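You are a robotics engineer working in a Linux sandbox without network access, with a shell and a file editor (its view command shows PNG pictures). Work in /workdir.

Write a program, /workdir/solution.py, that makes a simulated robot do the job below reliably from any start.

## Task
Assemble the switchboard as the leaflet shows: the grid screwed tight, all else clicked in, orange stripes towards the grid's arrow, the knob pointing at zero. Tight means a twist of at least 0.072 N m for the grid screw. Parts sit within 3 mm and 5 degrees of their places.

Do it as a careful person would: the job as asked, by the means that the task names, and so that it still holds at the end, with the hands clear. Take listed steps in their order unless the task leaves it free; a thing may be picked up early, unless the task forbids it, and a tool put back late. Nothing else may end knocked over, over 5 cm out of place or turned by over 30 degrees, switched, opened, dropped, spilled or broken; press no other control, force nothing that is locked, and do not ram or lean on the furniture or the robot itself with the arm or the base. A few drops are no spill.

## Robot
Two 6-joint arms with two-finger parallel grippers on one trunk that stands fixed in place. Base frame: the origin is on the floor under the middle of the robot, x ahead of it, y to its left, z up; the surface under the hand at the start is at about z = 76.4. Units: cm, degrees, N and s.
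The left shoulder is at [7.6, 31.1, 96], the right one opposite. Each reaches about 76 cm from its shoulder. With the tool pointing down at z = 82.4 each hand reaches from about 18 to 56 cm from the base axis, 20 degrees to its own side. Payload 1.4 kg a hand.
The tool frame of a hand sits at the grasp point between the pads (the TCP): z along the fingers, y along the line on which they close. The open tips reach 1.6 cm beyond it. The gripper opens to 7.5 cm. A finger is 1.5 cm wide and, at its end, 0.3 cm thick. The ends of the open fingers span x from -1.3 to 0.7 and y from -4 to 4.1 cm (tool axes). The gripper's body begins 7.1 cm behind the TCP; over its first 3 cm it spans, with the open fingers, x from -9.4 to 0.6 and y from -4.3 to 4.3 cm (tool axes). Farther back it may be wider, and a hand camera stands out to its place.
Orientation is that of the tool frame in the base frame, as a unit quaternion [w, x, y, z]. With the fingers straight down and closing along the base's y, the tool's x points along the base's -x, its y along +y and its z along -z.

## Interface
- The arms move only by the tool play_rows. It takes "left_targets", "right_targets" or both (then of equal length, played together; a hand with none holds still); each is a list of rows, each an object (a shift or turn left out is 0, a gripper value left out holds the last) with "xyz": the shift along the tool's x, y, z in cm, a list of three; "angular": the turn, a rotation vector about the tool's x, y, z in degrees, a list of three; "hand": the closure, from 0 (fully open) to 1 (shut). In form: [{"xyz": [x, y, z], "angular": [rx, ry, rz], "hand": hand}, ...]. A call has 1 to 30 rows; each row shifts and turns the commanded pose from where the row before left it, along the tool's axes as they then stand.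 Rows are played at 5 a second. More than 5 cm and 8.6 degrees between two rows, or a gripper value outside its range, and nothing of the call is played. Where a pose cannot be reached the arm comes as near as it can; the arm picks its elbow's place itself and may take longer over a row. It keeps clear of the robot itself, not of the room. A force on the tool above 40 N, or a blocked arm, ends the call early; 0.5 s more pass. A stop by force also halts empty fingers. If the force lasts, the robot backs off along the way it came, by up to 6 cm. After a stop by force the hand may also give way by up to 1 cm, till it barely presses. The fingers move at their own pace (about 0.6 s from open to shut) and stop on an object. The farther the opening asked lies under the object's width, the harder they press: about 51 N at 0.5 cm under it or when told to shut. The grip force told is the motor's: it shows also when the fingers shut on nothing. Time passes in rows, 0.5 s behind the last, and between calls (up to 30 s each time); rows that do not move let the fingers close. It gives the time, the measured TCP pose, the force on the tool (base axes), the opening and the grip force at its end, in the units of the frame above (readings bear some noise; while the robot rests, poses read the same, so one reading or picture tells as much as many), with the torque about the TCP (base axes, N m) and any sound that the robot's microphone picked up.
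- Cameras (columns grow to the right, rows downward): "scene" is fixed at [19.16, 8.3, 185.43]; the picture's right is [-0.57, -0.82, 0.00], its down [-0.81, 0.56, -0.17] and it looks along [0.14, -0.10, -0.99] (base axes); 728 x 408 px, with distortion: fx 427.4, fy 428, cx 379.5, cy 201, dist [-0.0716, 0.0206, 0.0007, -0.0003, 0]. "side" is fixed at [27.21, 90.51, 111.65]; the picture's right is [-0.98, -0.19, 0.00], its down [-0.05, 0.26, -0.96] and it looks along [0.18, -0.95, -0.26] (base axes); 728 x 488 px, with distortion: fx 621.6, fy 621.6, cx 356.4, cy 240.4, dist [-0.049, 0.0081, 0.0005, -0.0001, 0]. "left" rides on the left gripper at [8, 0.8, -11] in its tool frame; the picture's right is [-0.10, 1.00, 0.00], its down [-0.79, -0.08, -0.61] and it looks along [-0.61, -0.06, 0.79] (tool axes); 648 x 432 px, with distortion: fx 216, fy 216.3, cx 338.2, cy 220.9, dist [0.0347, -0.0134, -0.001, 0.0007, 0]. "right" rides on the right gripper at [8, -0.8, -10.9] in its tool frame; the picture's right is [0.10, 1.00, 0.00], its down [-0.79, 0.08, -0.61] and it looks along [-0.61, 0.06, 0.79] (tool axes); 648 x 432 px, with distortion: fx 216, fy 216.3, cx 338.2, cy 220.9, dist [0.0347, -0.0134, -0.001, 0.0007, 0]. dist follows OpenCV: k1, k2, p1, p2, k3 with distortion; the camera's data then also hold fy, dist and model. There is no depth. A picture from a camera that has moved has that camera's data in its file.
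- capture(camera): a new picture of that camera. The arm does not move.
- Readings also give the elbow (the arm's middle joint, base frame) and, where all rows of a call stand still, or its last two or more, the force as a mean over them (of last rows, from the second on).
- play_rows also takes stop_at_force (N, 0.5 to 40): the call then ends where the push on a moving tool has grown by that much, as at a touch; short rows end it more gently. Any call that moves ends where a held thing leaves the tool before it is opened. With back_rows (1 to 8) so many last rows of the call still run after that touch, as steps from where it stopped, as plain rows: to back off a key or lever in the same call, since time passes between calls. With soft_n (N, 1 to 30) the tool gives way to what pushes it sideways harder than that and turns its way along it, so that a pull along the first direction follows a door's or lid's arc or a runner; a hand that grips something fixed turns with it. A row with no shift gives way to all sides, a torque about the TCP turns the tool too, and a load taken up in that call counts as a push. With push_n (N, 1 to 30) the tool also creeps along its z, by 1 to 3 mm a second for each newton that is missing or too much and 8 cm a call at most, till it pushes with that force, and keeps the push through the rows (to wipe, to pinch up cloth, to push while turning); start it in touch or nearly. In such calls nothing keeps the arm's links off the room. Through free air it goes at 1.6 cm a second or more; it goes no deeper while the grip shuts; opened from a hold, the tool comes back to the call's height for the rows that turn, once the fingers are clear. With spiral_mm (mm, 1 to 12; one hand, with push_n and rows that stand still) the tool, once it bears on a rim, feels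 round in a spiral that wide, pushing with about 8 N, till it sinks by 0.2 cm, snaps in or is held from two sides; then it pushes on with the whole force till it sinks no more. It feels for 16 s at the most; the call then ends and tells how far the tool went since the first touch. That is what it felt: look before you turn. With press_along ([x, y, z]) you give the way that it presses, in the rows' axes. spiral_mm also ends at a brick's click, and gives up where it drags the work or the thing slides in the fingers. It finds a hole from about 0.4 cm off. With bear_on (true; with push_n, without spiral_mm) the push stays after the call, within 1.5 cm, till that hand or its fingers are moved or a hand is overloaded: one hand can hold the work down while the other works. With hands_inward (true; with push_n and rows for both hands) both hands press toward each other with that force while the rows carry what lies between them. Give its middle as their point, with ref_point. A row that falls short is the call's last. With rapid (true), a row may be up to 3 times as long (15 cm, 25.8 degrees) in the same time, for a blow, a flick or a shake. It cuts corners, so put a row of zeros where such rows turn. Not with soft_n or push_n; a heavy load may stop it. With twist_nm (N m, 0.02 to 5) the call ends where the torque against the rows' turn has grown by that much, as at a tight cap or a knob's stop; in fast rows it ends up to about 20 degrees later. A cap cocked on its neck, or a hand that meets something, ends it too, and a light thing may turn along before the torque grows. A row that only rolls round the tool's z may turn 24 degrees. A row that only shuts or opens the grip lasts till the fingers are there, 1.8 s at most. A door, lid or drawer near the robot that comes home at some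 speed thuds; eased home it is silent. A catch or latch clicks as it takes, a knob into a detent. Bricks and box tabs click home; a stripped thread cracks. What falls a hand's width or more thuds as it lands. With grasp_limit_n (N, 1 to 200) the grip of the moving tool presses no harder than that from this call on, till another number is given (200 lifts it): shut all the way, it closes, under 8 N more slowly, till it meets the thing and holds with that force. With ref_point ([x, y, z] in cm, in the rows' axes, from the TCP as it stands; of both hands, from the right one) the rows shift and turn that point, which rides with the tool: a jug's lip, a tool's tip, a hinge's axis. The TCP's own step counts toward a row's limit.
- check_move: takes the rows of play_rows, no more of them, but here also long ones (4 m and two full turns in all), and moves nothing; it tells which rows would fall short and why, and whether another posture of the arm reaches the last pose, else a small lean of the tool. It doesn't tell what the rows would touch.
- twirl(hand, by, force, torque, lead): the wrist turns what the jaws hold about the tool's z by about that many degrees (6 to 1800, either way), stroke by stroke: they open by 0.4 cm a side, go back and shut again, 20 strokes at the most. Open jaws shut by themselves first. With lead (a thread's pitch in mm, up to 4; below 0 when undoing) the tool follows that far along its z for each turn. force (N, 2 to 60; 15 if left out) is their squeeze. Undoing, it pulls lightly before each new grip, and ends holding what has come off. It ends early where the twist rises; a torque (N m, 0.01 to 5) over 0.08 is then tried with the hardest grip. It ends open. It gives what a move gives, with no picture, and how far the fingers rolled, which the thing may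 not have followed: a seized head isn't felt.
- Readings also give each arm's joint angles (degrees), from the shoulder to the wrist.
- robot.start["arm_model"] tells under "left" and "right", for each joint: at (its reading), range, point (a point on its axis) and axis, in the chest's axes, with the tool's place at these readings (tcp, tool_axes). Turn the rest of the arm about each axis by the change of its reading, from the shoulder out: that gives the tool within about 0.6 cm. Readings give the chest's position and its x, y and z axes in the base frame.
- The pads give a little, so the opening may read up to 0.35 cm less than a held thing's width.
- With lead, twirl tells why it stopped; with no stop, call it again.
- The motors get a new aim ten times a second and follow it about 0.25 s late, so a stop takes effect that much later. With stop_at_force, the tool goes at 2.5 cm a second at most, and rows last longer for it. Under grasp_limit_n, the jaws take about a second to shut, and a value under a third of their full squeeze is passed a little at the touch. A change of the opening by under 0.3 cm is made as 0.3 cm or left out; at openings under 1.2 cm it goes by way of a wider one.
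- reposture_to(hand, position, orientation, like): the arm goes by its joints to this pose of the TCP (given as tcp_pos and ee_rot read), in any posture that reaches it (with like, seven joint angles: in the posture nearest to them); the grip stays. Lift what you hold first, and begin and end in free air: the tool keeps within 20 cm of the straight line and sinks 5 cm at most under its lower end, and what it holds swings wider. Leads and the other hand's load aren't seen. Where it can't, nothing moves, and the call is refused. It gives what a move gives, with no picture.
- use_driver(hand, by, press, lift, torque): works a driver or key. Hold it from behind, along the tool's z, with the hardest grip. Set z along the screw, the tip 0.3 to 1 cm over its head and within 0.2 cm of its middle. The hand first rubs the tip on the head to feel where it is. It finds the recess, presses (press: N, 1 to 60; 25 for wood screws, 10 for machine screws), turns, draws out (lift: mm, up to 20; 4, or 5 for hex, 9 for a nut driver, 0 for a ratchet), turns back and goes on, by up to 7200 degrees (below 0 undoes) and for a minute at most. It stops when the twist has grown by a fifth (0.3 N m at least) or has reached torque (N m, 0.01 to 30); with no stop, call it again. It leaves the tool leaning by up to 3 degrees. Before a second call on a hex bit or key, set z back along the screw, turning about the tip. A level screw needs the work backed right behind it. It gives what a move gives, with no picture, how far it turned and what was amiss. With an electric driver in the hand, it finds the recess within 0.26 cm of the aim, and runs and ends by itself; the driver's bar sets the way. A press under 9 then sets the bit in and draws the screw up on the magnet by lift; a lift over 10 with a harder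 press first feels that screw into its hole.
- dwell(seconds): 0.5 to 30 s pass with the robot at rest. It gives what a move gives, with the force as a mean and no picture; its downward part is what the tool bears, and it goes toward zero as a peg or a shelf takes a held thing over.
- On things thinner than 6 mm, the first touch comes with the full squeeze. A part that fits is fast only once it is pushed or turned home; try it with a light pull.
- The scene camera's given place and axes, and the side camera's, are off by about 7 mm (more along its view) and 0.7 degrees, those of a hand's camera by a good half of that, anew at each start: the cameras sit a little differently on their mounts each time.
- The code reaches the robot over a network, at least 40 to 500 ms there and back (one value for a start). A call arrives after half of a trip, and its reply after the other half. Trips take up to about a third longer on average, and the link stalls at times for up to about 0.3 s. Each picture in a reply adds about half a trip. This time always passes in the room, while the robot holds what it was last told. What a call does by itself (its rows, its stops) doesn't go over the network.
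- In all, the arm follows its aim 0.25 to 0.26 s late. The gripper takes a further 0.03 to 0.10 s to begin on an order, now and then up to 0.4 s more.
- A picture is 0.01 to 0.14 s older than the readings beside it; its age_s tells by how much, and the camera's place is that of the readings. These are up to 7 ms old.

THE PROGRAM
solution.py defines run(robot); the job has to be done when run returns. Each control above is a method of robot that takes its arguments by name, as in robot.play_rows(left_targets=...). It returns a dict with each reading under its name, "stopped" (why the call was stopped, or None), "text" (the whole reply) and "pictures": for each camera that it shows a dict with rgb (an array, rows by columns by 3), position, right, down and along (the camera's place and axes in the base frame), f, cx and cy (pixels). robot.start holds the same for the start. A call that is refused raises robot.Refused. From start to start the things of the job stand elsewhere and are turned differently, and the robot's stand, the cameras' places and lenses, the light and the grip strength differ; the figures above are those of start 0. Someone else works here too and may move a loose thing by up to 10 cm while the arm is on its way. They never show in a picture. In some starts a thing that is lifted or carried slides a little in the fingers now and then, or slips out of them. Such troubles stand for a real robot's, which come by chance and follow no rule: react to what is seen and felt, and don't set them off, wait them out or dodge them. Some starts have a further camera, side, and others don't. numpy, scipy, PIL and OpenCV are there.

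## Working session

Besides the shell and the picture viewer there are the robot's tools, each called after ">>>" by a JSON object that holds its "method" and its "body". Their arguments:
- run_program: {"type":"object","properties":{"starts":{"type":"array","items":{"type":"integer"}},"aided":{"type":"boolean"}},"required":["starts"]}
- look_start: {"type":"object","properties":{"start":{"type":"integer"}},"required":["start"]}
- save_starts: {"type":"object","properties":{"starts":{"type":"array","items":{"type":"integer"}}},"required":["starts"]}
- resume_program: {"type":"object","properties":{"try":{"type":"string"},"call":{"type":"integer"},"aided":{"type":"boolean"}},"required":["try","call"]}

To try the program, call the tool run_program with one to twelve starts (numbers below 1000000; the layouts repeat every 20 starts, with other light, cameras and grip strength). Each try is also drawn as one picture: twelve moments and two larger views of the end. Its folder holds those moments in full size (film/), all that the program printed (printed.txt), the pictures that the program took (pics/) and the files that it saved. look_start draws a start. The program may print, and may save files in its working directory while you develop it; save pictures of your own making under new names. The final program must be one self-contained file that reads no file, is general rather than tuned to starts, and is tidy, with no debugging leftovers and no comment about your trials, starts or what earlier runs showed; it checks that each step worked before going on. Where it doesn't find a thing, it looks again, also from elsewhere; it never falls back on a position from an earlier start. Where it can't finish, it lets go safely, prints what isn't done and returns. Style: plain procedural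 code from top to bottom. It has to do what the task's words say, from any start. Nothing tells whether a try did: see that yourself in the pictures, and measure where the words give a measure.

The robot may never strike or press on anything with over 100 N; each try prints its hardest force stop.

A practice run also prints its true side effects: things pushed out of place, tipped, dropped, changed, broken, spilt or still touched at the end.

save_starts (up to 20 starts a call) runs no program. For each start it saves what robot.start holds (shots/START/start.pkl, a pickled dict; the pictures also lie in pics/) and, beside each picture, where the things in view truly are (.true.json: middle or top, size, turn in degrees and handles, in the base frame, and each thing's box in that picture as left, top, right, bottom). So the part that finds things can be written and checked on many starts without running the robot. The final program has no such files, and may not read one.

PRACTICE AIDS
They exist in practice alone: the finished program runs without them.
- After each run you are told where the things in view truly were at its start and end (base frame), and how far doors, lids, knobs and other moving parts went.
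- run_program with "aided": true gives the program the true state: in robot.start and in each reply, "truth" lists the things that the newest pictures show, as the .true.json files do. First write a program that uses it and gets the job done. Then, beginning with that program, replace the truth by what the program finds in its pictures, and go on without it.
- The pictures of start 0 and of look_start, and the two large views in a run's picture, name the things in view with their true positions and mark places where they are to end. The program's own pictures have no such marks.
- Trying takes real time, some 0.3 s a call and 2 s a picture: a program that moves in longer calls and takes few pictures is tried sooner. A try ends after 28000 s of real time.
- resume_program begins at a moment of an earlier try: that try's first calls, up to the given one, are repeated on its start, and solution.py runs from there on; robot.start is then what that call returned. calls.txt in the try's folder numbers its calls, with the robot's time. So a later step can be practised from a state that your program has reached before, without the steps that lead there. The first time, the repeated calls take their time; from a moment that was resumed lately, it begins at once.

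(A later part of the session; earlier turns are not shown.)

```bash
cd /workdir && ls src dev && wc -l src/*.py dev/*.py
```

```text
dev:
__pycache__
armfit.py
armfit2.py
ba.py
col.py
crops.py
ds.py
env.py
fake.py
fing.py
fing2.py
kin0.py
ov.py
rect.py
rect2.py
sheet.py
t1.py
t10.py
t2.py
t3.py
t4.py
t5.py
t6.py
t7.py
t8.py
t9.py
xp.py

src:
a_base.py
b_models.py
c_edges.py
d_arms.py
e_track.py
f_moves.py
g_ways.py
h_find.py
   170 src/a_base.py
   101 src/b_models.py
   187 src/c_edges.py
   110 src/d_arms.py
   243 src/e_track.py
   104 src/f_moves.py
   129 src/g_ways.py
   228 src/h_find.py
    34 dev/armfit.py
    43 dev/armfit2.py
    52 dev/ba.py
    24 dev/col.py
    14 dev/crops.py
    20 dev/ds.py
    44 dev/env.py
    18 dev/fake.py
    20 dev/fing.py
    75 dev/fing2.py
    71 dev/kin0.py
    16 dev/ov.py
    20 dev/rect.py
    17 dev/rect2.py
    21 dev/sheet.py
    23 dev/t1.py
    12 dev/t10.py
    27 dev/t2.py
    12 dev/t3.py
     9 dev/t4.py
    20 dev/t5.py
    33 dev/t6.py
    22 dev/t7.py
     9 dev/t8.py
    11 dev/t9.py
    62 dev/xp.py
  2001 total
```

```bash
cd /workdir && cat src/a_base.py src/b_models.py
```

```text
import itertools
from types import SimpleNamespace as Record

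import cv2
import numpy as np
from scipy.spatial import ConvexHull
from scipy.spatial.transform import Rotation

cv2.setNumThreads(1)
inv = np.linalg.inv
norm = np.linalg.norm
UP = np.array([0.0, 0.0, 1.0])


# ---------------------------------------------------------------- poses (cm and degrees)

def turn(vector):
    """Rotation matrix of a rotation vector."""
    return cv2.Rodrigues(np.radians(np.asarray(vector, float)))[0]


def turn_vector(matrix):
    return np.degrees(Rotation.from_matrix(matrix[:3, :3]).as_rotvec())


def pose(place=(0, 0, 0), axes=np.eye(3)):
    result = np.eye(4)
    result[:3, :3], result[:3, 3] = axes, place
    return result


def flat(x, y, z, yaw=0.0):
    return pose((x, y, z), turn((0, 0, yaw)))


def yaw_of(frame):
    return np.degrees(np.arctan2(frame[1, 0], frame[0, 0]))


def carry(frame, points):
    return np.asarray(points) @ frame[:3, :3].T + frame[:3, 3]


def shifted(frame, shift):
    return pose(frame[:3, 3] + shift, frame[:3, :3])


def nudged(frame, twist, pivot=None):
    """The frame shifted by twist[:3] and turned by twist[3:] about the pivot, both in outer axes."""
    pivot = frame[:3, 3] if pivot is None else pivot
    spin = turn(twist[3:])
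    return pose(pivot + twist[:3] + spin @ (frame[:3, 3] - pivot), spin @ frame[:3, :3])


def twist_between(a, b, point=(0, 0, 0)):
    """Shift of a point that rides on the frame, and the turn, that lead from a to b."""
    return np.r_[carry(b, point) - carry(a, point), turn_vector(b[:3, :3] @ a[:3, :3].T)]


def unit(vector):
    return vector / (norm(vector, axis=-1, keepdims=True) + 1e-12)


def angle_between(a, b):
    return np.degrees(np.arccos(np.clip(unit(np.asarray(a, float)) @ unit(np.asarray(b, float)), -1, 1)))


def wrap(angle, period=360.0):
    return (angle + period / 2) % period - period / 2


# ---------------------------------------------------------------- solids made of convex pieces

# Colour from above in white light; how far its hue may stray; how much brighter and darker it may look (log units).
PAINTS = dict(cloth=(167, 152, 155, 0.016, 0.2, 0.6), wood=(132, 108, 78, 0.04, 0.3, 0.6),
              white=(177, 177, 175, 0.018, 0.55, 0.3), grey=(133, 136, 140, 0.018, 0.17, 0.25),
              black=(56, 57, 59, 0.025, 0.25, 0.45), orange=(190, 100, 55, 0.18, 0.3, 0.4),
              red=(160, 35, 40, 0.3, 0.3, 0.6), gold=(178, 155, 104, 0.025, 0.2, 0.25),
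              brass=(120, 88, 25, 0.2, 0.4, 0.5), yellow=(175, 140, 50, 0.15, 0.3, 0.4),
              steel=(105, 104, 103, 0.03, 0.45, 0.5), hole=(38, 38, 40, 0.035, 0.4, 0.8),
              paper=(150, 150, 143, 0.03, 0.3, 0.6), leaf=(150, 142, 118, 0.05, 0.2, 0.4),
              other=(100, 100, 100, 9, 9, 9))
PAINT = {name: index for index, name in enumerate(PAINTS)}
COLOURS, LEEWAYS = np.log(np.array(list(PAINTS.values()))[:, :3] + 6), np.array(list(PAINTS.values()))[:, 3:]


def piece(points, paint):
    """The convex hull of the points: its corners, face planes, edges and the faces beside each edge."""
    points = np.asarray(points, float)
    hull = ConvexHull(points)
    planes, face = np.unique(hull.equations.round(5) + 0.0, axis=0, return_inverse=True)
    edges, beside = [], []
    for a, neighbours in enumerate(hull.neighbors):
        for k, b in enumerate(neighbours):
            if a < b and face[a] != face[b]:
                start, end = points[np.delete(hull.simplices[a], k)]
                stops = np.linspace(start, end, 2 + int(norm(end - start) / 3))
                edges += list(zip(stops[:-1], stops[1:]))
                beside += [planes[[face[a], face[b]], :3]] * (len(stops) - 1)
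    return Record(corners=points[hull.vertices], planes=planes, edges=np.array(edges), beside=np.array(beside),
                  paint=PAINT[paint])


def prism(outline, z0, z1, paint):
    return piece([(x, y, z) for x, y in outline for z in (z0, z1)], paint)


def block(x0, x1, y0, y1, z0, z1, paint):
    return prism(list(itertools.product((x0, x1), (y0, y1))), z0, z1, paint)


def slab(half_x, half_y, z0, z1, paint):
    return block(-half_x, half_x, -half_y, half_y, z0, z1, paint)


def circle(x, y, radius, count=16):
    angles = np.arange(count) * 2 * np.pi / count
    radius = radius * (1 + (np.pi / count) ** 2 / 3)
    return np.c_[x + radius * np.cos(angles), y + radius * np.sin(angles)]


def disc(x, y, radius, z0, z1, paint, count=16):
    return prism(circle(x, y, radius, count), z0, z1, paint)


def rounded_bar(x0, x1, half_y, sign, inner_y, radius, z0, z1, paint):
    """The short side of a frame, with its two outer corners rounded."""
    arc = np.radians([0, 30, 60, 90])
    outline = [(x0, inner_y), (x1, inner_y)]
    for end, way in ((x0, -1), (x1, 1)):
        outline += [(end + way * radius * (np.cos(a) - 1), half_y + radius * (np.sin(a) - 1)) for a in arc]
    return prism([(x, sign * y) for x, y in outline], z0, z1, paint)


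def solid(*pieces):
    corners = np.vstack([p.corners for p in pieces])
    low, high = corners.min(0), corners.max(0)
    counts = [len(p.planes) for p in pieces]
    return Record(pieces=pieces, corners=corners, low=low, high=high, middle=(low + high) / 2,
                  radius=norm(high - low) / 2, planes=np.vstack([p.planes for p in pieces]).astype(np.float32),
                  first=np.cumsum([0] + counts[:-1]), owner=np.repeat(np.arange(len(pieces)), counts),
                  paints=np.array([p.paint for p in pieces]), edges=np.vstack([p.edges for p in pieces]),
                  beside=np.vstack([p.beside for p in pieces]))


def cast(bodies, eye, rays):
    """What each ray from the eye meets first: depth, index of the body, paint and surface normal."""
    depth, which = np.full(len(rays), np.inf), np.full(len(rays), -1)
    paint, normal = np.full(len(rays), PAINT["other"]), np.tile(UP, (len(rays), 1))
    for index, body in enumerate(bodies):
        shape, axes = body.shape, body.pose[:3, :3]
        origin, local = (eye - body.pose[:3, 3]) @ axes, rays @ axes + 1e-9
        a, b = (shape.low - origin) / local, (shape.high - origin) / local
        near, far = np.minimum(a, b).max(1), np.maximum(a, b).min(1)
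        some = np.flatnonzero((near <= far) & (far > 0) & (near < depth))
        if not len(some):
            continue
        slope = shape.planes[:, :3] @ local[some].T.astype(np.float32) + np.float32(1e-12)
        reach = -(shape.planes[:, :3] @ origin + shape.planes[:, 3]).astype(np.float32)[:, None] / slope
        entries = np.where(slope < 0, reach, -np.inf)
        enter = np.maximum.reduceat(entries, shape.first)
        leave = np.minimum.reduceat(np.where(slope < 0, np.inf, reach), shape.first)
        enter[(enter > leave) | (enter <= 0)] = np.inf
        met, nearest = enter.argmin(0), enter.min(0)
        hit = nearest < depth[some]
        plane = np.where(shape.owner[:, None] == met[hit], entries[:, hit], -np.inf).argmax(0)
        some = some[hit]
        depth[some], which[some], paint[some] = nearest[hit], index, shape.paints[met[hit]]
        normal[some] = shape.planes[plane, :3] @ axes.T
    return depth, which, paint, normal


# ---------------------------------------------------------------- the kit
# Each part's frame has its origin in the middle of its underside, x towards the arrow and z up.

TABLE_Z, BOARD_Z = 76.4, 77.3
D = dict(bx=7.75, by=9.35, bz=3.6, bw=0.35, bf=0.3, bl=0.6, blz=3.1, py=7.8, pr=0.65, pz=3.1, pz0=1.6, ph=0.26,
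         gx=7.3, gy=8.9, gt=0.52, hx=0.65, hy=5.0, hz=1.28, r0=1.86, r1=5.94, sy=6.4, dv=0.1, pitch=2.6, gh=0.335, gpy=7.8, a0=6.38, a1=7.15, ay=0.75,
         mbx=2.0, mby=0.12, mbz=1.4, mz=2.7, mx=2.3, my=1.24, mwy=2.55,
         plx=8.15, ply=9.75, pt=1.75, pr0=1.58, pr1=6.25, pwy=6.55, phx=0.7, phy=5.95, pth=0.4, pz2=2.62,
         rx=2.0, ry=1.05, rz1=3.27, rz0=2.73, ox0=1.2, ox1=1.8, oy=0.75, ot=0.05,
         ix=1.2, iy=0.8, iz=3.1, fx=1.6, fy=0.7, fz=3.2, s0=1.05, s0r=0.37, s1x=-0.88, s1y=0.98, s1r=0.26,
         shr=0.3, shz=3.6, sx0=1.68, sx1=2.15, sy0=0.7, sy1=2.22, kr=1.35, kz=1.4, k0=0.2, k1=1.16, kw=0.11,
         cr=0.45, cz=1.2, cs=0.25, ct=1.6, st0=12.3, st1=14.75, sty0=-11.0, sty1=-3.0, stz=0.55, bdx=17, bdy=38)


def box_shape():
    w, X, Y, Z = D['bw'], D['bx'], D['by'], D['bz']
    pieces = [slab(7.5, 9.1, 0, D['bf'], "white")]
    for s in (-1, 1):
        pieces += [rounded_bar(-X, X, Y, s, Y - w, w, 0, Z, "white"),
                   block(s * (X - w), s * X, w - Y, Y - w, 0, Z, "white"),
                   block(s * (X - w - D['bl']), s * (X - w), w - Y, Y - w, 0, D['blz'], "white"),
                   disc(0, s * D['py'], D['pr'], D['pz0'], D['pz'], "brass"), disc(0, s * D['py'], D['ph'], D['pz'], D['pz'] + 0.01, "hole")]
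    return solid(*pieces)


def grid_shape():
    t, r0, r1, sy, py, h, X, Y = D['gt'], D['r0'], D['r1'], D['sy'], D['gpy'], D['gh'], D['gx'], D['gy']
    pieces = [slab(r0, sy, 0, t, "black"), slab(D['hx'], D['hy'], t, D['hz'], "black"),
              prism([(D['a0'], D['ay']), (D['a0'], -D['ay']), (D['a1'], 0)], t, t + 0.02, "white")]
    for s in (-1, 1):
        pieces += [rounded_bar(-X, X, Y, s, py + h, 0.4, 0, t, "black"),
                   block(s * r1, s * X, -sy, sy, 0, t, "black"),
                   block(-X, X, s * sy, s * (py - h), 0, t, "black"),
                   block(h, X, s * (py - h), s * (py + h), 0, t, "black"),
                   block(-X, -h, s * (py - h), s * (py + h), 0, t, "black")]
    for row, y in ((1, -1.5), (1, -0.5), (1, 0.5), (1, 1.5), (-1, -0.5), (-1, 0.5)):
        pieces.append(block(row * r0, row * r1, y * D['pitch'] - D['dv'], y * D['pitch'] + D['dv'], 0, t, "black"))
    return solid(*pieces)


def plate_shape():
    t, r0, r1, wy, X, Y = D['pt'], D['pr0'], D['pr1'], D['pwy'], D['plx'], D['ply']
    u = t - D['pth']
    pieces = [slab(r0, wy, u, t, "gold"), slab(D['phx'], D['phy'], t, D['pz2'], "gold")]
    for s in (-1, 1):
        pieces += [rounded_bar(-X, X, Y, s, 9.0, 0.7, 0, t, "gold"),
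                   block(s * 7.8, s * X, -9, 9, 0, t, "gold"),
                   block(s * r1, s * 7.8, -wy, wy, u, t, "gold"), block(-7.8, 7.8, s * wy, s * 9, u, t, "gold")]
    return solid(*pieces)


def module_shape(half_y, paint, *details):
    return solid(slab(D['mbx'], half_y - D['mby'], 0, D['mbz'], "black"), slab(D['mx'], half_y, D['mbz'], D['mz'], paint), *details)


def make_shapes():
    z = D['mz']
    top = lambda x: D['rz0'] + (D['rz1'] - D['rz0']) * (x + D['rx']) / (2 * D['rx'])
    return dict(
        table=solid(block(-60, 150, -150, 150, -5, 0, "cloth")),
        board=solid(slab(D['bdx'], D['bdy'], -0.9, 0, "wood"), block(D['st0'], D['st1'], D['sty0'], D['sty1'], 0, D['stz'], "wood")),
        box=box_shape(), grid=grid_shape(), plate=plate_shape(),
        rocker=module_shape(D['my'], "white", piece([(x, y, h) for y in (-D['ry'], D['ry']) for x in (-D['rx'], D['rx']) for h in (z - 0.2, top(x))], "white"),
                            piece([(x, y, top(x) + d) for y in (-D['oy'], D['oy']) for x in (D['ox0'], D['ox1']) for d in (0, D['ot'])], "orange")),
        indicator=module_shape(D['my'], "white", slab(D['ix'], D['iy'], z, D['iz'], "red")),
        fuse=module_shape(D['my'], "black", slab(D['fx'], D['fy'], z, D['fz'], "black")),
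        socket=module_shape(D['mwy'], "white", disc(D['s0'], 0, D['s0r'], z, z + 0.01, "hole"), *[disc(D['s1x'], s * D['s1y'], D['s1r'], z, z + 0.01, "hole") for s in (-1, 1)]),
        regulator=module_shape(D['mwy'], "grey", disc(0, 0, D['shr'], z, D['shz'], "grey"), *[block(D['sx0'], D['sx1'], s * D['sy0'], s * D['sy1'], z, z + 0.03, "orange") for s in (-1, 1)]),
        knob=solid(disc(0, 0, D['kr'], 0, D['kz'], "black", 24), block(D['k0'], D['k1'], -D['kw'], D['kw'], D['kz'], D['kz'] + 0.02, "white")),
        driver=solid(*[piece([(x, y, 1.55 + z) for y, radius in ends for x, z in circle(0, 0, radius, 10)], paint)
                       for paint, *ends in (("yellow", (10.1, 1.3), (8.4, 1.6)), ("black", (8.4, 1.6), (2.3, 1.35)),
                                            ("yellow", (2.3, 1.35), (0.0, 1.2)), ("steel", (0.0, 0.26), (-9.8, 0.26)))]),
        screw=solid(disc(0, 0, D['cr'], D['cz'], D['ct'], "steel"), disc(0, 0, D['cs'], 0, D['cz'], "steel")),
    )


SHAPES = make_shapes()

# From the board: the leaflet that leans behind it, the floor before the table, and the clutter to either side.
SURROUNDINGS = solid(piece([(x, y, z) for x, z in ((19.45, -0.9), (32, 26), (45, -0.9)) for y in (-21.2, 21.2)], "paper"),
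                     block(-200, -27.8, -200, 200, -2, -0.89, "other"), block(32, 200, -200, 200, -2, -0.89, "other"),
                     *[block(-28, 45, s * y, s * 200, -0.9, z, "other") for s in (-1, 1) for y, z in ((47, 5), (60, 17))])


# ---------------------------------------------------------------- the hand, in the tool's frame

FINGER_OUTLINE = np.array([(-3.6, 0, -2.78), (-2.88, 0, -1.6), (-1.74, 0, 0.17), (-1.05, 0, 0.94), (-0.44, 0, 1.61),
                           (0.58, 0.01, 1.62), (0.79, 0.19, 1.36), (0.81, 0.66, -1.4), (0.85, 1.87, -4.35)])


def finger_shape(side):
    tip = [(0.75, 0, 1.62), (0.75, 0.18, 1.5), (-0.44, 0, 1.62), (-0.44, 0.18, 1.5), (-1.74, 0, 0.17)]
    waist = [(0.82, 0, -1.4), (0.82, 0.66, -1.4), (-2.75, 0, -1.4), (-2.75, 0.66, -1.4)]
    heel = [(0.9, 0, -6.3), (0.9, 2.75, -6.3), (-5.8, 0, -6.3), (-5.8, 2.75, -6.3)]
    return solid(*[piece(np.multiply(points, (1, side, 1)), "black") for points in (tip + waist, waist + heel)])


FINGERS = [finger_shape(1), finger_shape(-1)]
PALM = solid(block(-9.6, 1.0, -5.0, 5.0, -9.5, -6.0, "black"), disc(-4.4, 0, 3.1, -20, -9.5, "black"))
```

```bash
cd /workdir && cat src/c_edges.py src/d_arms.py
```

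```text
# ---------------------------------------------------------------- fitting solids to the edges in a picture

GAMMA = 1.6


def make_view(picture):
    axes = np.array([picture["right"], picture["down"], picture["along"]], float).T
    u, _, v = np.linalg.svd(axes)
    return Record(rgb=np.asarray(picture["rgb"], np.float32), pose=pose(picture["position"], u @ v),
                  focal=np.array([picture["f"], picture.get("fy", picture["f"])]),
                  centre=np.array([picture["cx"], picture["cy"]]),
                  dist=np.array(picture.get("dist", np.zeros(5)), float))


def pixels(view, local):
    """Where points, given in the camera's frame, show in the picture."""
    xy = np.clip(local[..., :2] / np.maximum(local[..., 2:], 0.5), -2, 2)
    x, y = xy[..., 0], xy[..., 1]
    k1, k2, p1, p2, k3 = view.dist
    r2 = x * x + y * y
    near = np.minimum(r2, 4.0)
    bend = 1 + near * (k1 + near * (k2 + near * k3))
    return view.centre + view.focal * np.stack([x * bend + 2 * p1 * x * y + p2 * (r2 + 2 * x * x),
                                                y * bend + 2 * p2 * x * y + p1 * (r2 + 2 * y * y)], -1)


def project(view, points):
    return pixels(view, carry(inv(view.pose), points))


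def sight_lines(view, spots):
    matrix = np.array([[view.focal[0], 0, view.centre[0]], [0, view.focal[1], view.centre[1]], [0, 0, 1]])
    xy = cv2.undistortPoints(np.asarray(spots, float).reshape(-1, 1, 2), matrix, view.dist)[:, 0]
    return np.c_[xy, np.ones(len(xy))] @ view.pose[:3, :3].T


def in_picture(view, local, margin=3):
    spots = pixels(view, local)
    size = np.array(view.rgb.shape[1::-1])
    return (local[..., 2] > 2) & ((spots > margin) & (spots < size - 1 - margin)).all(-1)


def sample(image, spots):
    spots = spots.astype(np.float32)
    return cv2.remap(image, spots[..., 0], spots[..., 1], cv2.INTER_LINEAR, borderMode=cv2.BORDER_REPLICATE)


def stress_hue(change):
    """Colour changes with their hue part enlarged, since shadows leave that part alone."""
    mean = change.mean(-1, keepdims=True)
    return (mean + 2.2 * (change - mean)) / np.sqrt(3)


def edge_points(view, bodies, others, spacing):
    """Points along those edges of the bodies that should show, with the colour step expected across each."""
    eye, found = view.pose[:3, 3], []
    for index, body in enumerate(bodies):
        shape, to_camera = body.shape, inv(view.pose) @ body.pose
        facing = np.einsum("eij,ej->ei", shape.beside, carry(inv(body.pose), eye) - shape.edges[:, 0]) > 0
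        crease = (shape.beside[:, 0] * shape.beside[:, 1]).sum(1) < 0.75
        edges = shape.edges[(facing[:, 0] != facing[:, 1]) | (facing.all(1) & crease)]
        ends = carry(to_camera, edges)
        shown = in_picture(view, ends).any(1) & (ends[..., 2] > 2).all(1)
        if not shown.any():
            continue
        edges, ends = edges[shown], ends[shown]
        length = norm(np.diff(pixels(view, ends), axis=1)[:, 0], axis=1) + 1e-6
        total = np.cumsum(length)
        step = min(spacing, max(1.5, total[-1] / 150))
        stops = np.arange(step / 2, total[-1], step)
        at = np.searchsorted(total, stops)
        way = edges[at, 1] - edges[at, 0]
        found.append(np.c_[np.full(len(at), index), edges[at, 1] - way * ((total[at] - stops) / length[at])[:, None],
                           unit(way)])
    found = np.vstack(found + [np.zeros((0, 7))])
    marks = Record(body=found[:, 0].astype(int), point=found[:, 1:4], way=found[:, 4:])
    local, _, across = place_marks(view, bodies, marks)
    offsets = np.array([-2.2, -0.5, 0.5, 2.2])[:, None, None] * np.c_[across / view.focal, np.zeros(len(local))]
    rays = (local / local[:, 2:] + offsets).reshape(-1, 3) @ view.pose[:3, :3].T
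    depth, which, paint, normal = cast(bodies + others, eye, rays)
    depth, which, paint = depth.reshape(4, -1), which.reshape(4, -1), paint.reshape(4, -1)
    colour = COLOURS[paint] + np.log(np.interp(normal[:, 2], (-1, 0, 1), (0.35, 0.62, 1))).reshape(4, -1, 1)
    steps = stress_hue(np.diff(colour, axis=0))
    size = norm(steps, axis=2)
    slack = 0.1 + local[:, 2] * 3 / view.focal[0]
    own = ((which[1:3] == marks.body) & (np.abs(depth[1:3] - local[:, 2]) < slack)).any(0)
    good = (own & (depth[1:3].min(0) > local[:, 2] - slack) & in_picture(view, local) & (size[1] > 0.22)
            & (np.maximum(size[0], size[2]) < 0.7 * size[1]) & (paint != PAINT["other"]).all(0))
    return Record(body=marks.body[good], point=marks.point[good], way=marks.way[good], step=steps[1][good])


def place_marks(view, bodies, marks):
    """Edge points in the camera's frame and in the picture, and the picture's direction across their edges."""
    frames = (inv(view.pose) @ np.array([body.pose for body in bodies]))[marks.body]
    local = np.einsum("nij,nj->ni", frames[:, :3, :3], marks.point) + frames[:, :3, 3]
    spots = pixels(view, local)
    along = unit(pixels(view, local + 0.02 * np.einsum("nij,nj->ni", frames[:, :3, :3], marks.way)) - spots)
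    return local, spots, np.c_[-along[:, 1], along[:, 0]]


def edge_responses(view, spots, across, step, reach):
    """How well each place within reach across each edge shows the expected step, and the peaks' exact places."""
    along = np.c_[across[:, 1], -across[:, 0]]
    line = spots[:, None] + np.arange(-reach - 2, reach + 3)[:, None] * across[:, None]
    profile = (sum(sample(view.rgb, line + k * along[:, None]) for k in (-1.2, 0, 1.2)) / 3 + 10) ** GAMMA
    change = profile[:, 2:] - profile[:, :-2]
    weight = stress_hue(unit(step))[:, None] / ((profile[:, 3:-1] + profile[:, 1:-3]) * GAMMA / 2)
    before, here, after = ((change[:, k:k + 2 * reach + 1] * weight).sum(2) for k in range(3))
    peak = (here >= before) & (here > after)
    exact = np.arange(-reach, reach + 1) + np.where(peak, (after - before) / (2 * (2 * here - before - after) + 1e-9), 0)
    strength = np.clip(here / (0.3 * np.minimum(norm(step, axis=1), 1.0)[:, None] + 0.04), 0, 1.5)
    return strength, peak, exact


def mark_slopes(view, local, across, pivot):
    """Pixels that each edge point moves across its edge for each cm and degree that its body moves."""
    scaled = across * view.focal / local[:, 2:]
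    shift = np.c_[scaled, -(scaled * local[:, :2]).sum(1) / local[:, 2]] @ view.pose[:3, :3].T
    return np.c_[shift, np.radians(np.cross(carry(view.pose, local) - pivot, shift))]


def middle_of(body):
    return carry(body.pose, body.shape.middle)


def rough_twist(view, bodies, others, doubt, pivot, reach):
    """The common move of the bodies, drawn from its doubt, that brings most of their edges onto the picture's."""
    marks = edge_points(view, bodies, others, 9)
    if len(marks.body) < 8:
        return np.zeros(6)
    local, spots, across = place_marks(view, bodies, marks)
    strength, peak, _ = edge_responses(view, spots, across, marks.step, reach)
    strength = (np.minimum(strength, 1) * peak).astype(np.float32)
    slopes = mark_slopes(view, local, across, pivot)
    rows = np.arange(len(spots))[:, None] * (2 * reach + 1) + reach
    random, mean, spread = np.random.default_rng(0), np.zeros(6), np.diag(doubt)
    for blur in np.geomspace(max(reach / 7, 1.2), 1.0, 4):
        soft = np.max([np.roll(strength, k, 1) * np.exp(-0.5 * (k / blur) ** 2)
                       for k in range(-int(2.5 * blur), int(2.5 * blur) + 1)], axis=0)
        soft[:, [0, -1]] = 0
        twists = mean + np.vstack([np.zeros(6), random.normal(size=(1200, 6)) @ spread.T])
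        score = soft.ravel()[rows + np.clip(np.rint(slopes @ twists.T), -reach, reach).astype(int)].mean(0)
        best = twists[np.argsort(0.004 * ((twists / doubt) ** 2).sum(1) - score)[:25]]
        mean = best[0]
        spread = np.linalg.cholesky(0.6 * np.cov(best.T) + np.diag((0.02 * doubt) ** 2))
    return mean


def fit_edges(view, bodies, others, doubts, camera_doubt=None, pivot=None, reach=4, spacing=5):
    """Move the bodies, and the camera, within their doubts till their edges lie on the picture's.

    A doubt is six standard deviations of a twist, or a 6 x 6 square root of its covariance.
    Returns for each body how many edge points should show and which share of them was found."""
    roots = [np.diag(d) if np.ndim(d) == 1 else d for d in list(doubts) + [np.zeros(6) if camera_doubt is None else camera_doubt]]
    starts, pivots = [b.pose for b in bodies] + [view.pose], [middle_of(b) for b in bodies] + [pivot]
    state, count = np.zeros((len(roots), 6)), len(bodies)
    for reach_now, scale in ((reach, reach / 2.5), (max(2, reach // 2), max(0.7, reach / 5)), (2, 0.5)):
        if reach_now != 2 or scale != 0.5 or reach > 3:
            marks = edge_points(view, bodies, others, spacing)
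        if len(marks.body) < 4:
            return np.zeros(count, int), np.zeros(count)
        local, spots, across = place_marks(view, bodies, marks)
        strength, peak, exact = edge_responses(view, spots, across, marks.step, reach_now)
        rows = np.arange(len(spots))
        slopes = np.zeros((len(spots), len(roots), 6))
        for index in range(count):
            mine = marks.body == index
            slopes[mine, index] = mark_slopes(view, local[mine], across[mine], pivots[index] + (roots[index] @ state[index])[:3]) @ roots[index]
        if camera_doubt is not None:
            slopes[:, -1] = -mark_slopes(view, local, across, pivot + (roots[-1] @ state[-1])[:3]) @ roots[-1]
        slopes, change = slopes.reshape(len(spots), -1), np.zeros(state.size)
        for _ in range(6):
            miss = exact - (slopes @ change)[:, None]
            chosen = (peak * strength / (1 + (miss / (1.5 * scale)) ** 2)).argmax(1)
            miss, sure = miss[rows, chosen], np.minimum((peak * strength)[rows, chosen], 1)
            weight = sure ** 2 / (1 + (miss / scale) ** 2) ** 2 / 0.8 ** 2
            normal = slopes.T @ (slopes * weight[:, None]) + np.eye(state.size)
            change += np.linalg.solve(normal, slopes.T @ (weight * miss) - state.ravel() - change)
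        state += change.reshape(-1, 6)
        for index, frame in enumerate(bodies + [view]):
            frame.pose = nudged(starts[index], roots[index] @ state[index], pivots[index])
    found = (np.abs(miss) < 0.9) & (sure > 0.35)
    shown = np.bincount(marks.body, minlength=count)
    view.fit = Record(marks=marks, miss=miss, sure=sure, found=found, weight=weight, slopes=slopes, normal=normal, roots=roots)
    return shown, np.bincount(marks.body, found, count) / np.maximum(shown, 1)


# ---------------------------------------------------------------- the arms' geometry
# Joints: swivel, shoulder, elbow, wrist pitch, wrist lean and roll, all in degrees.

SHOULDER_OUT, UPPER_ARM, FOREARM, ELBOW_KINK, WRIST = 2.0, 26.4, 25.24, 13.75, 7.39
WRIST_TO_TCP = np.array([4.4, 0.0, 16.64])
JOINT_LIMITS = np.array([[-148, -88, 2, -88, -88, -118], [173, 118, 175, 88, 88, 118]], float)
DOWN = np.diag([-1.0, 1.0, -1.0])

# What the motors cannot tell: joint offsets, the arm's footing, sag, a rest that changes as the arm moves,
# and how the camera sits on the hand.
ERROR_MEAN = np.r_[0, 0.7, 0.6, 0, 0, 0, 0, 0, 0.2, 0, -1.0, 0, 0.25, -0.1, 0.05, 0.7, -0.6, np.zeros(12)]
ERROR_DOUBT = np.r_[0.7, 0.5, 0.6, 2.2, 1.8, 3.0, 0.9, 0.6, 0.3, 0.25, 0.3, 0.4, 0.3, 0.3, 0.3, 0.3, 0.4,
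                    0.06, 0.07, 0.04, 0.13, 0.13, 0.13, np.zeros(6)]
REST, MOUNT = slice(17, 23), slice(23, 29)


def turns(axis, angles):
    """Rotation matrices about one of the three axes."""
    angles = np.radians(angles)
    result = np.zeros(np.shape(angles) + (3, 3))
    a, b = (axis + 1) % 3, (axis + 2) % 3
    result[..., axis, axis] = 1
    result[..., a, a] = result[..., b, b] = np.cos(angles)
    result[..., b, a], result[..., a, b] = np.sin(angles), -np.sin(angles)
    return result


def poses(places, axes):
    result = np.zeros(np.broadcast_shapes(np.shape(places)[:-1], np.shape(axes)[:-2]) + (4, 4))
    result[..., :3, :3], result[..., :3, 3], result[..., 3, 3] = axes, places, 1
    return result


def pointing(place, yaw=0.0, pitch=0.0, lean=0.0):
    """A tool pose with the fingers down, its camera behind them as seen along yaw, tipped forward by pitch."""
    return poses(place, turns(2, yaw) @ turns(1, -np.asarray(pitch)) @ turns(0, lean) @ DOWN)


def link_angles(joints):
    return np.cumsum(joints[..., 1:4], -1) - (0, ELBOW_KINK, 0)


def arm_links(joints):
    """The elbow and the two wrist joints, from the shoulder."""
    angles, lengths = np.radians(link_angles(joints)), (UPPER_ARM, FOREARM, WRIST)
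    out, up = SHOULDER_OUT + np.cumsum(np.sin(angles) * lengths, -1), np.cumsum(np.cos(angles) * lengths, -1)
    swivel = np.radians(joints[..., :1])
    return np.stack([out * np.cos(swivel), out * np.sin(swivel), up], -1)


def arm_pose(joints):
    axes = (turns(2, joints[..., 0]) @ turns(1, link_angles(joints)[..., 2]) @ turns(0, joints[..., 4])
            @ turns(2, joints[..., 5]))
    return poses(arm_links(joints)[..., 2, :] + axes @ WRIST_TO_TCP, axes)


def arm_joints(tools):
    """The joints for tool poses given from the shoulder; where the arm is too short, the elbow reads below 14."""
    wrist = tools[..., :3, 3] - tools[..., :3, :3] @ WRIST_TO_TCP
    swivel = np.degrees(np.arctan2(wrist[..., 1], wrist[..., 0]))
    axes = turns(2, -swivel) @ tools[..., :3, :3]
    slope = np.arctan2(axes[..., 0, 2], axes[..., 2, 2]) % (2 * np.pi)
    out = norm(wrist[..., :2], axis=-1) - SHOULDER_OUT - WRIST * np.sin(slope)
    up = wrist[..., 2] - WRIST * np.cos(slope)
    bend = np.arccos(np.clip((out ** 2 + up ** 2 - UPPER_ARM ** 2 - FOREARM ** 2) / (2 * UPPER_ARM * FOREARM), -1, 1))
    shoulder = np.degrees(np.arctan2(out, up) - np.arctan2(FOREARM * np.sin(bend), UPPER_ARM + FOREARM * np.cos(bend)))
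    elbow = np.degrees(bend) + ELBOW_KINK
    return np.stack([swivel, shoulder, elbow, np.degrees(slope) - shoulder - elbow,
                     -np.degrees(np.arcsin(np.clip(axes[..., 1, 2], -1, 1))),
                     np.degrees(np.arctan2(axes[..., 1, 0], axes[..., 1, 1]))], -1)


def joint_room(joints):
    """Degrees left to the nearest joint limit, or to the stretched elbow."""
    room = np.minimum(joints - JOINT_LIMITS[0], JOINT_LIMITS[1] - joints).min(-1)
    return np.minimum(room, (joints[..., 2] - ELBOW_KINK - 8) / 2)


def joint_errors(error, joints):
    upper, fore, wrist = np.moveaxis(np.sin(np.radians(link_angles(joints))), -1, 0)
    a, b, c, d, e = error[12:17]
    sag = [0 * upper, a * (upper - 0.7) + b * (fore - 0.9), c * (fore - 0.9), d * wrist,
           e * np.sin(np.radians(joints[..., 4])), 0 * upper]
    return error[:6] + np.stack(sag, -1)


def true_pose(hand, joints, error=None):
    """Where the tool truly is when the motors read these joints."""
    error = hand.error if error is None else error
    tool = nudged(hand.shoulder, error[6:12]) @ arm_pose(joints + joint_errors(error, joints))
    return poses(tool[..., :3, 3] + error[17:20], turn(error[20:23]) @ tool[..., :3, :3])


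def joints_for(hand, tools):
    """What the motors have to read for the tool to be truly at these poses."""
    error, tools = hand.error, np.asarray(tools)
    tools = poses(tools[..., :3, 3] - error[17:20], turn(-error[20:23]) @ tools[..., :3, :3])
    wanted = arm_joints(inv(nudged(hand.shoulder, error[6:12])) @ tools)
    joints = wanted - joint_errors(error, wanted - joint_errors(error, wanted - error[:6]))
    return np.where(wanted[..., 2:3] < ELBOW_KINK + 1, wanted, joints)


def tool_of(hand):
    return true_pose(hand, hand.joints)


def mount_of(hand):
    return nudged(hand.mount, hand.error[MOUNT])
```

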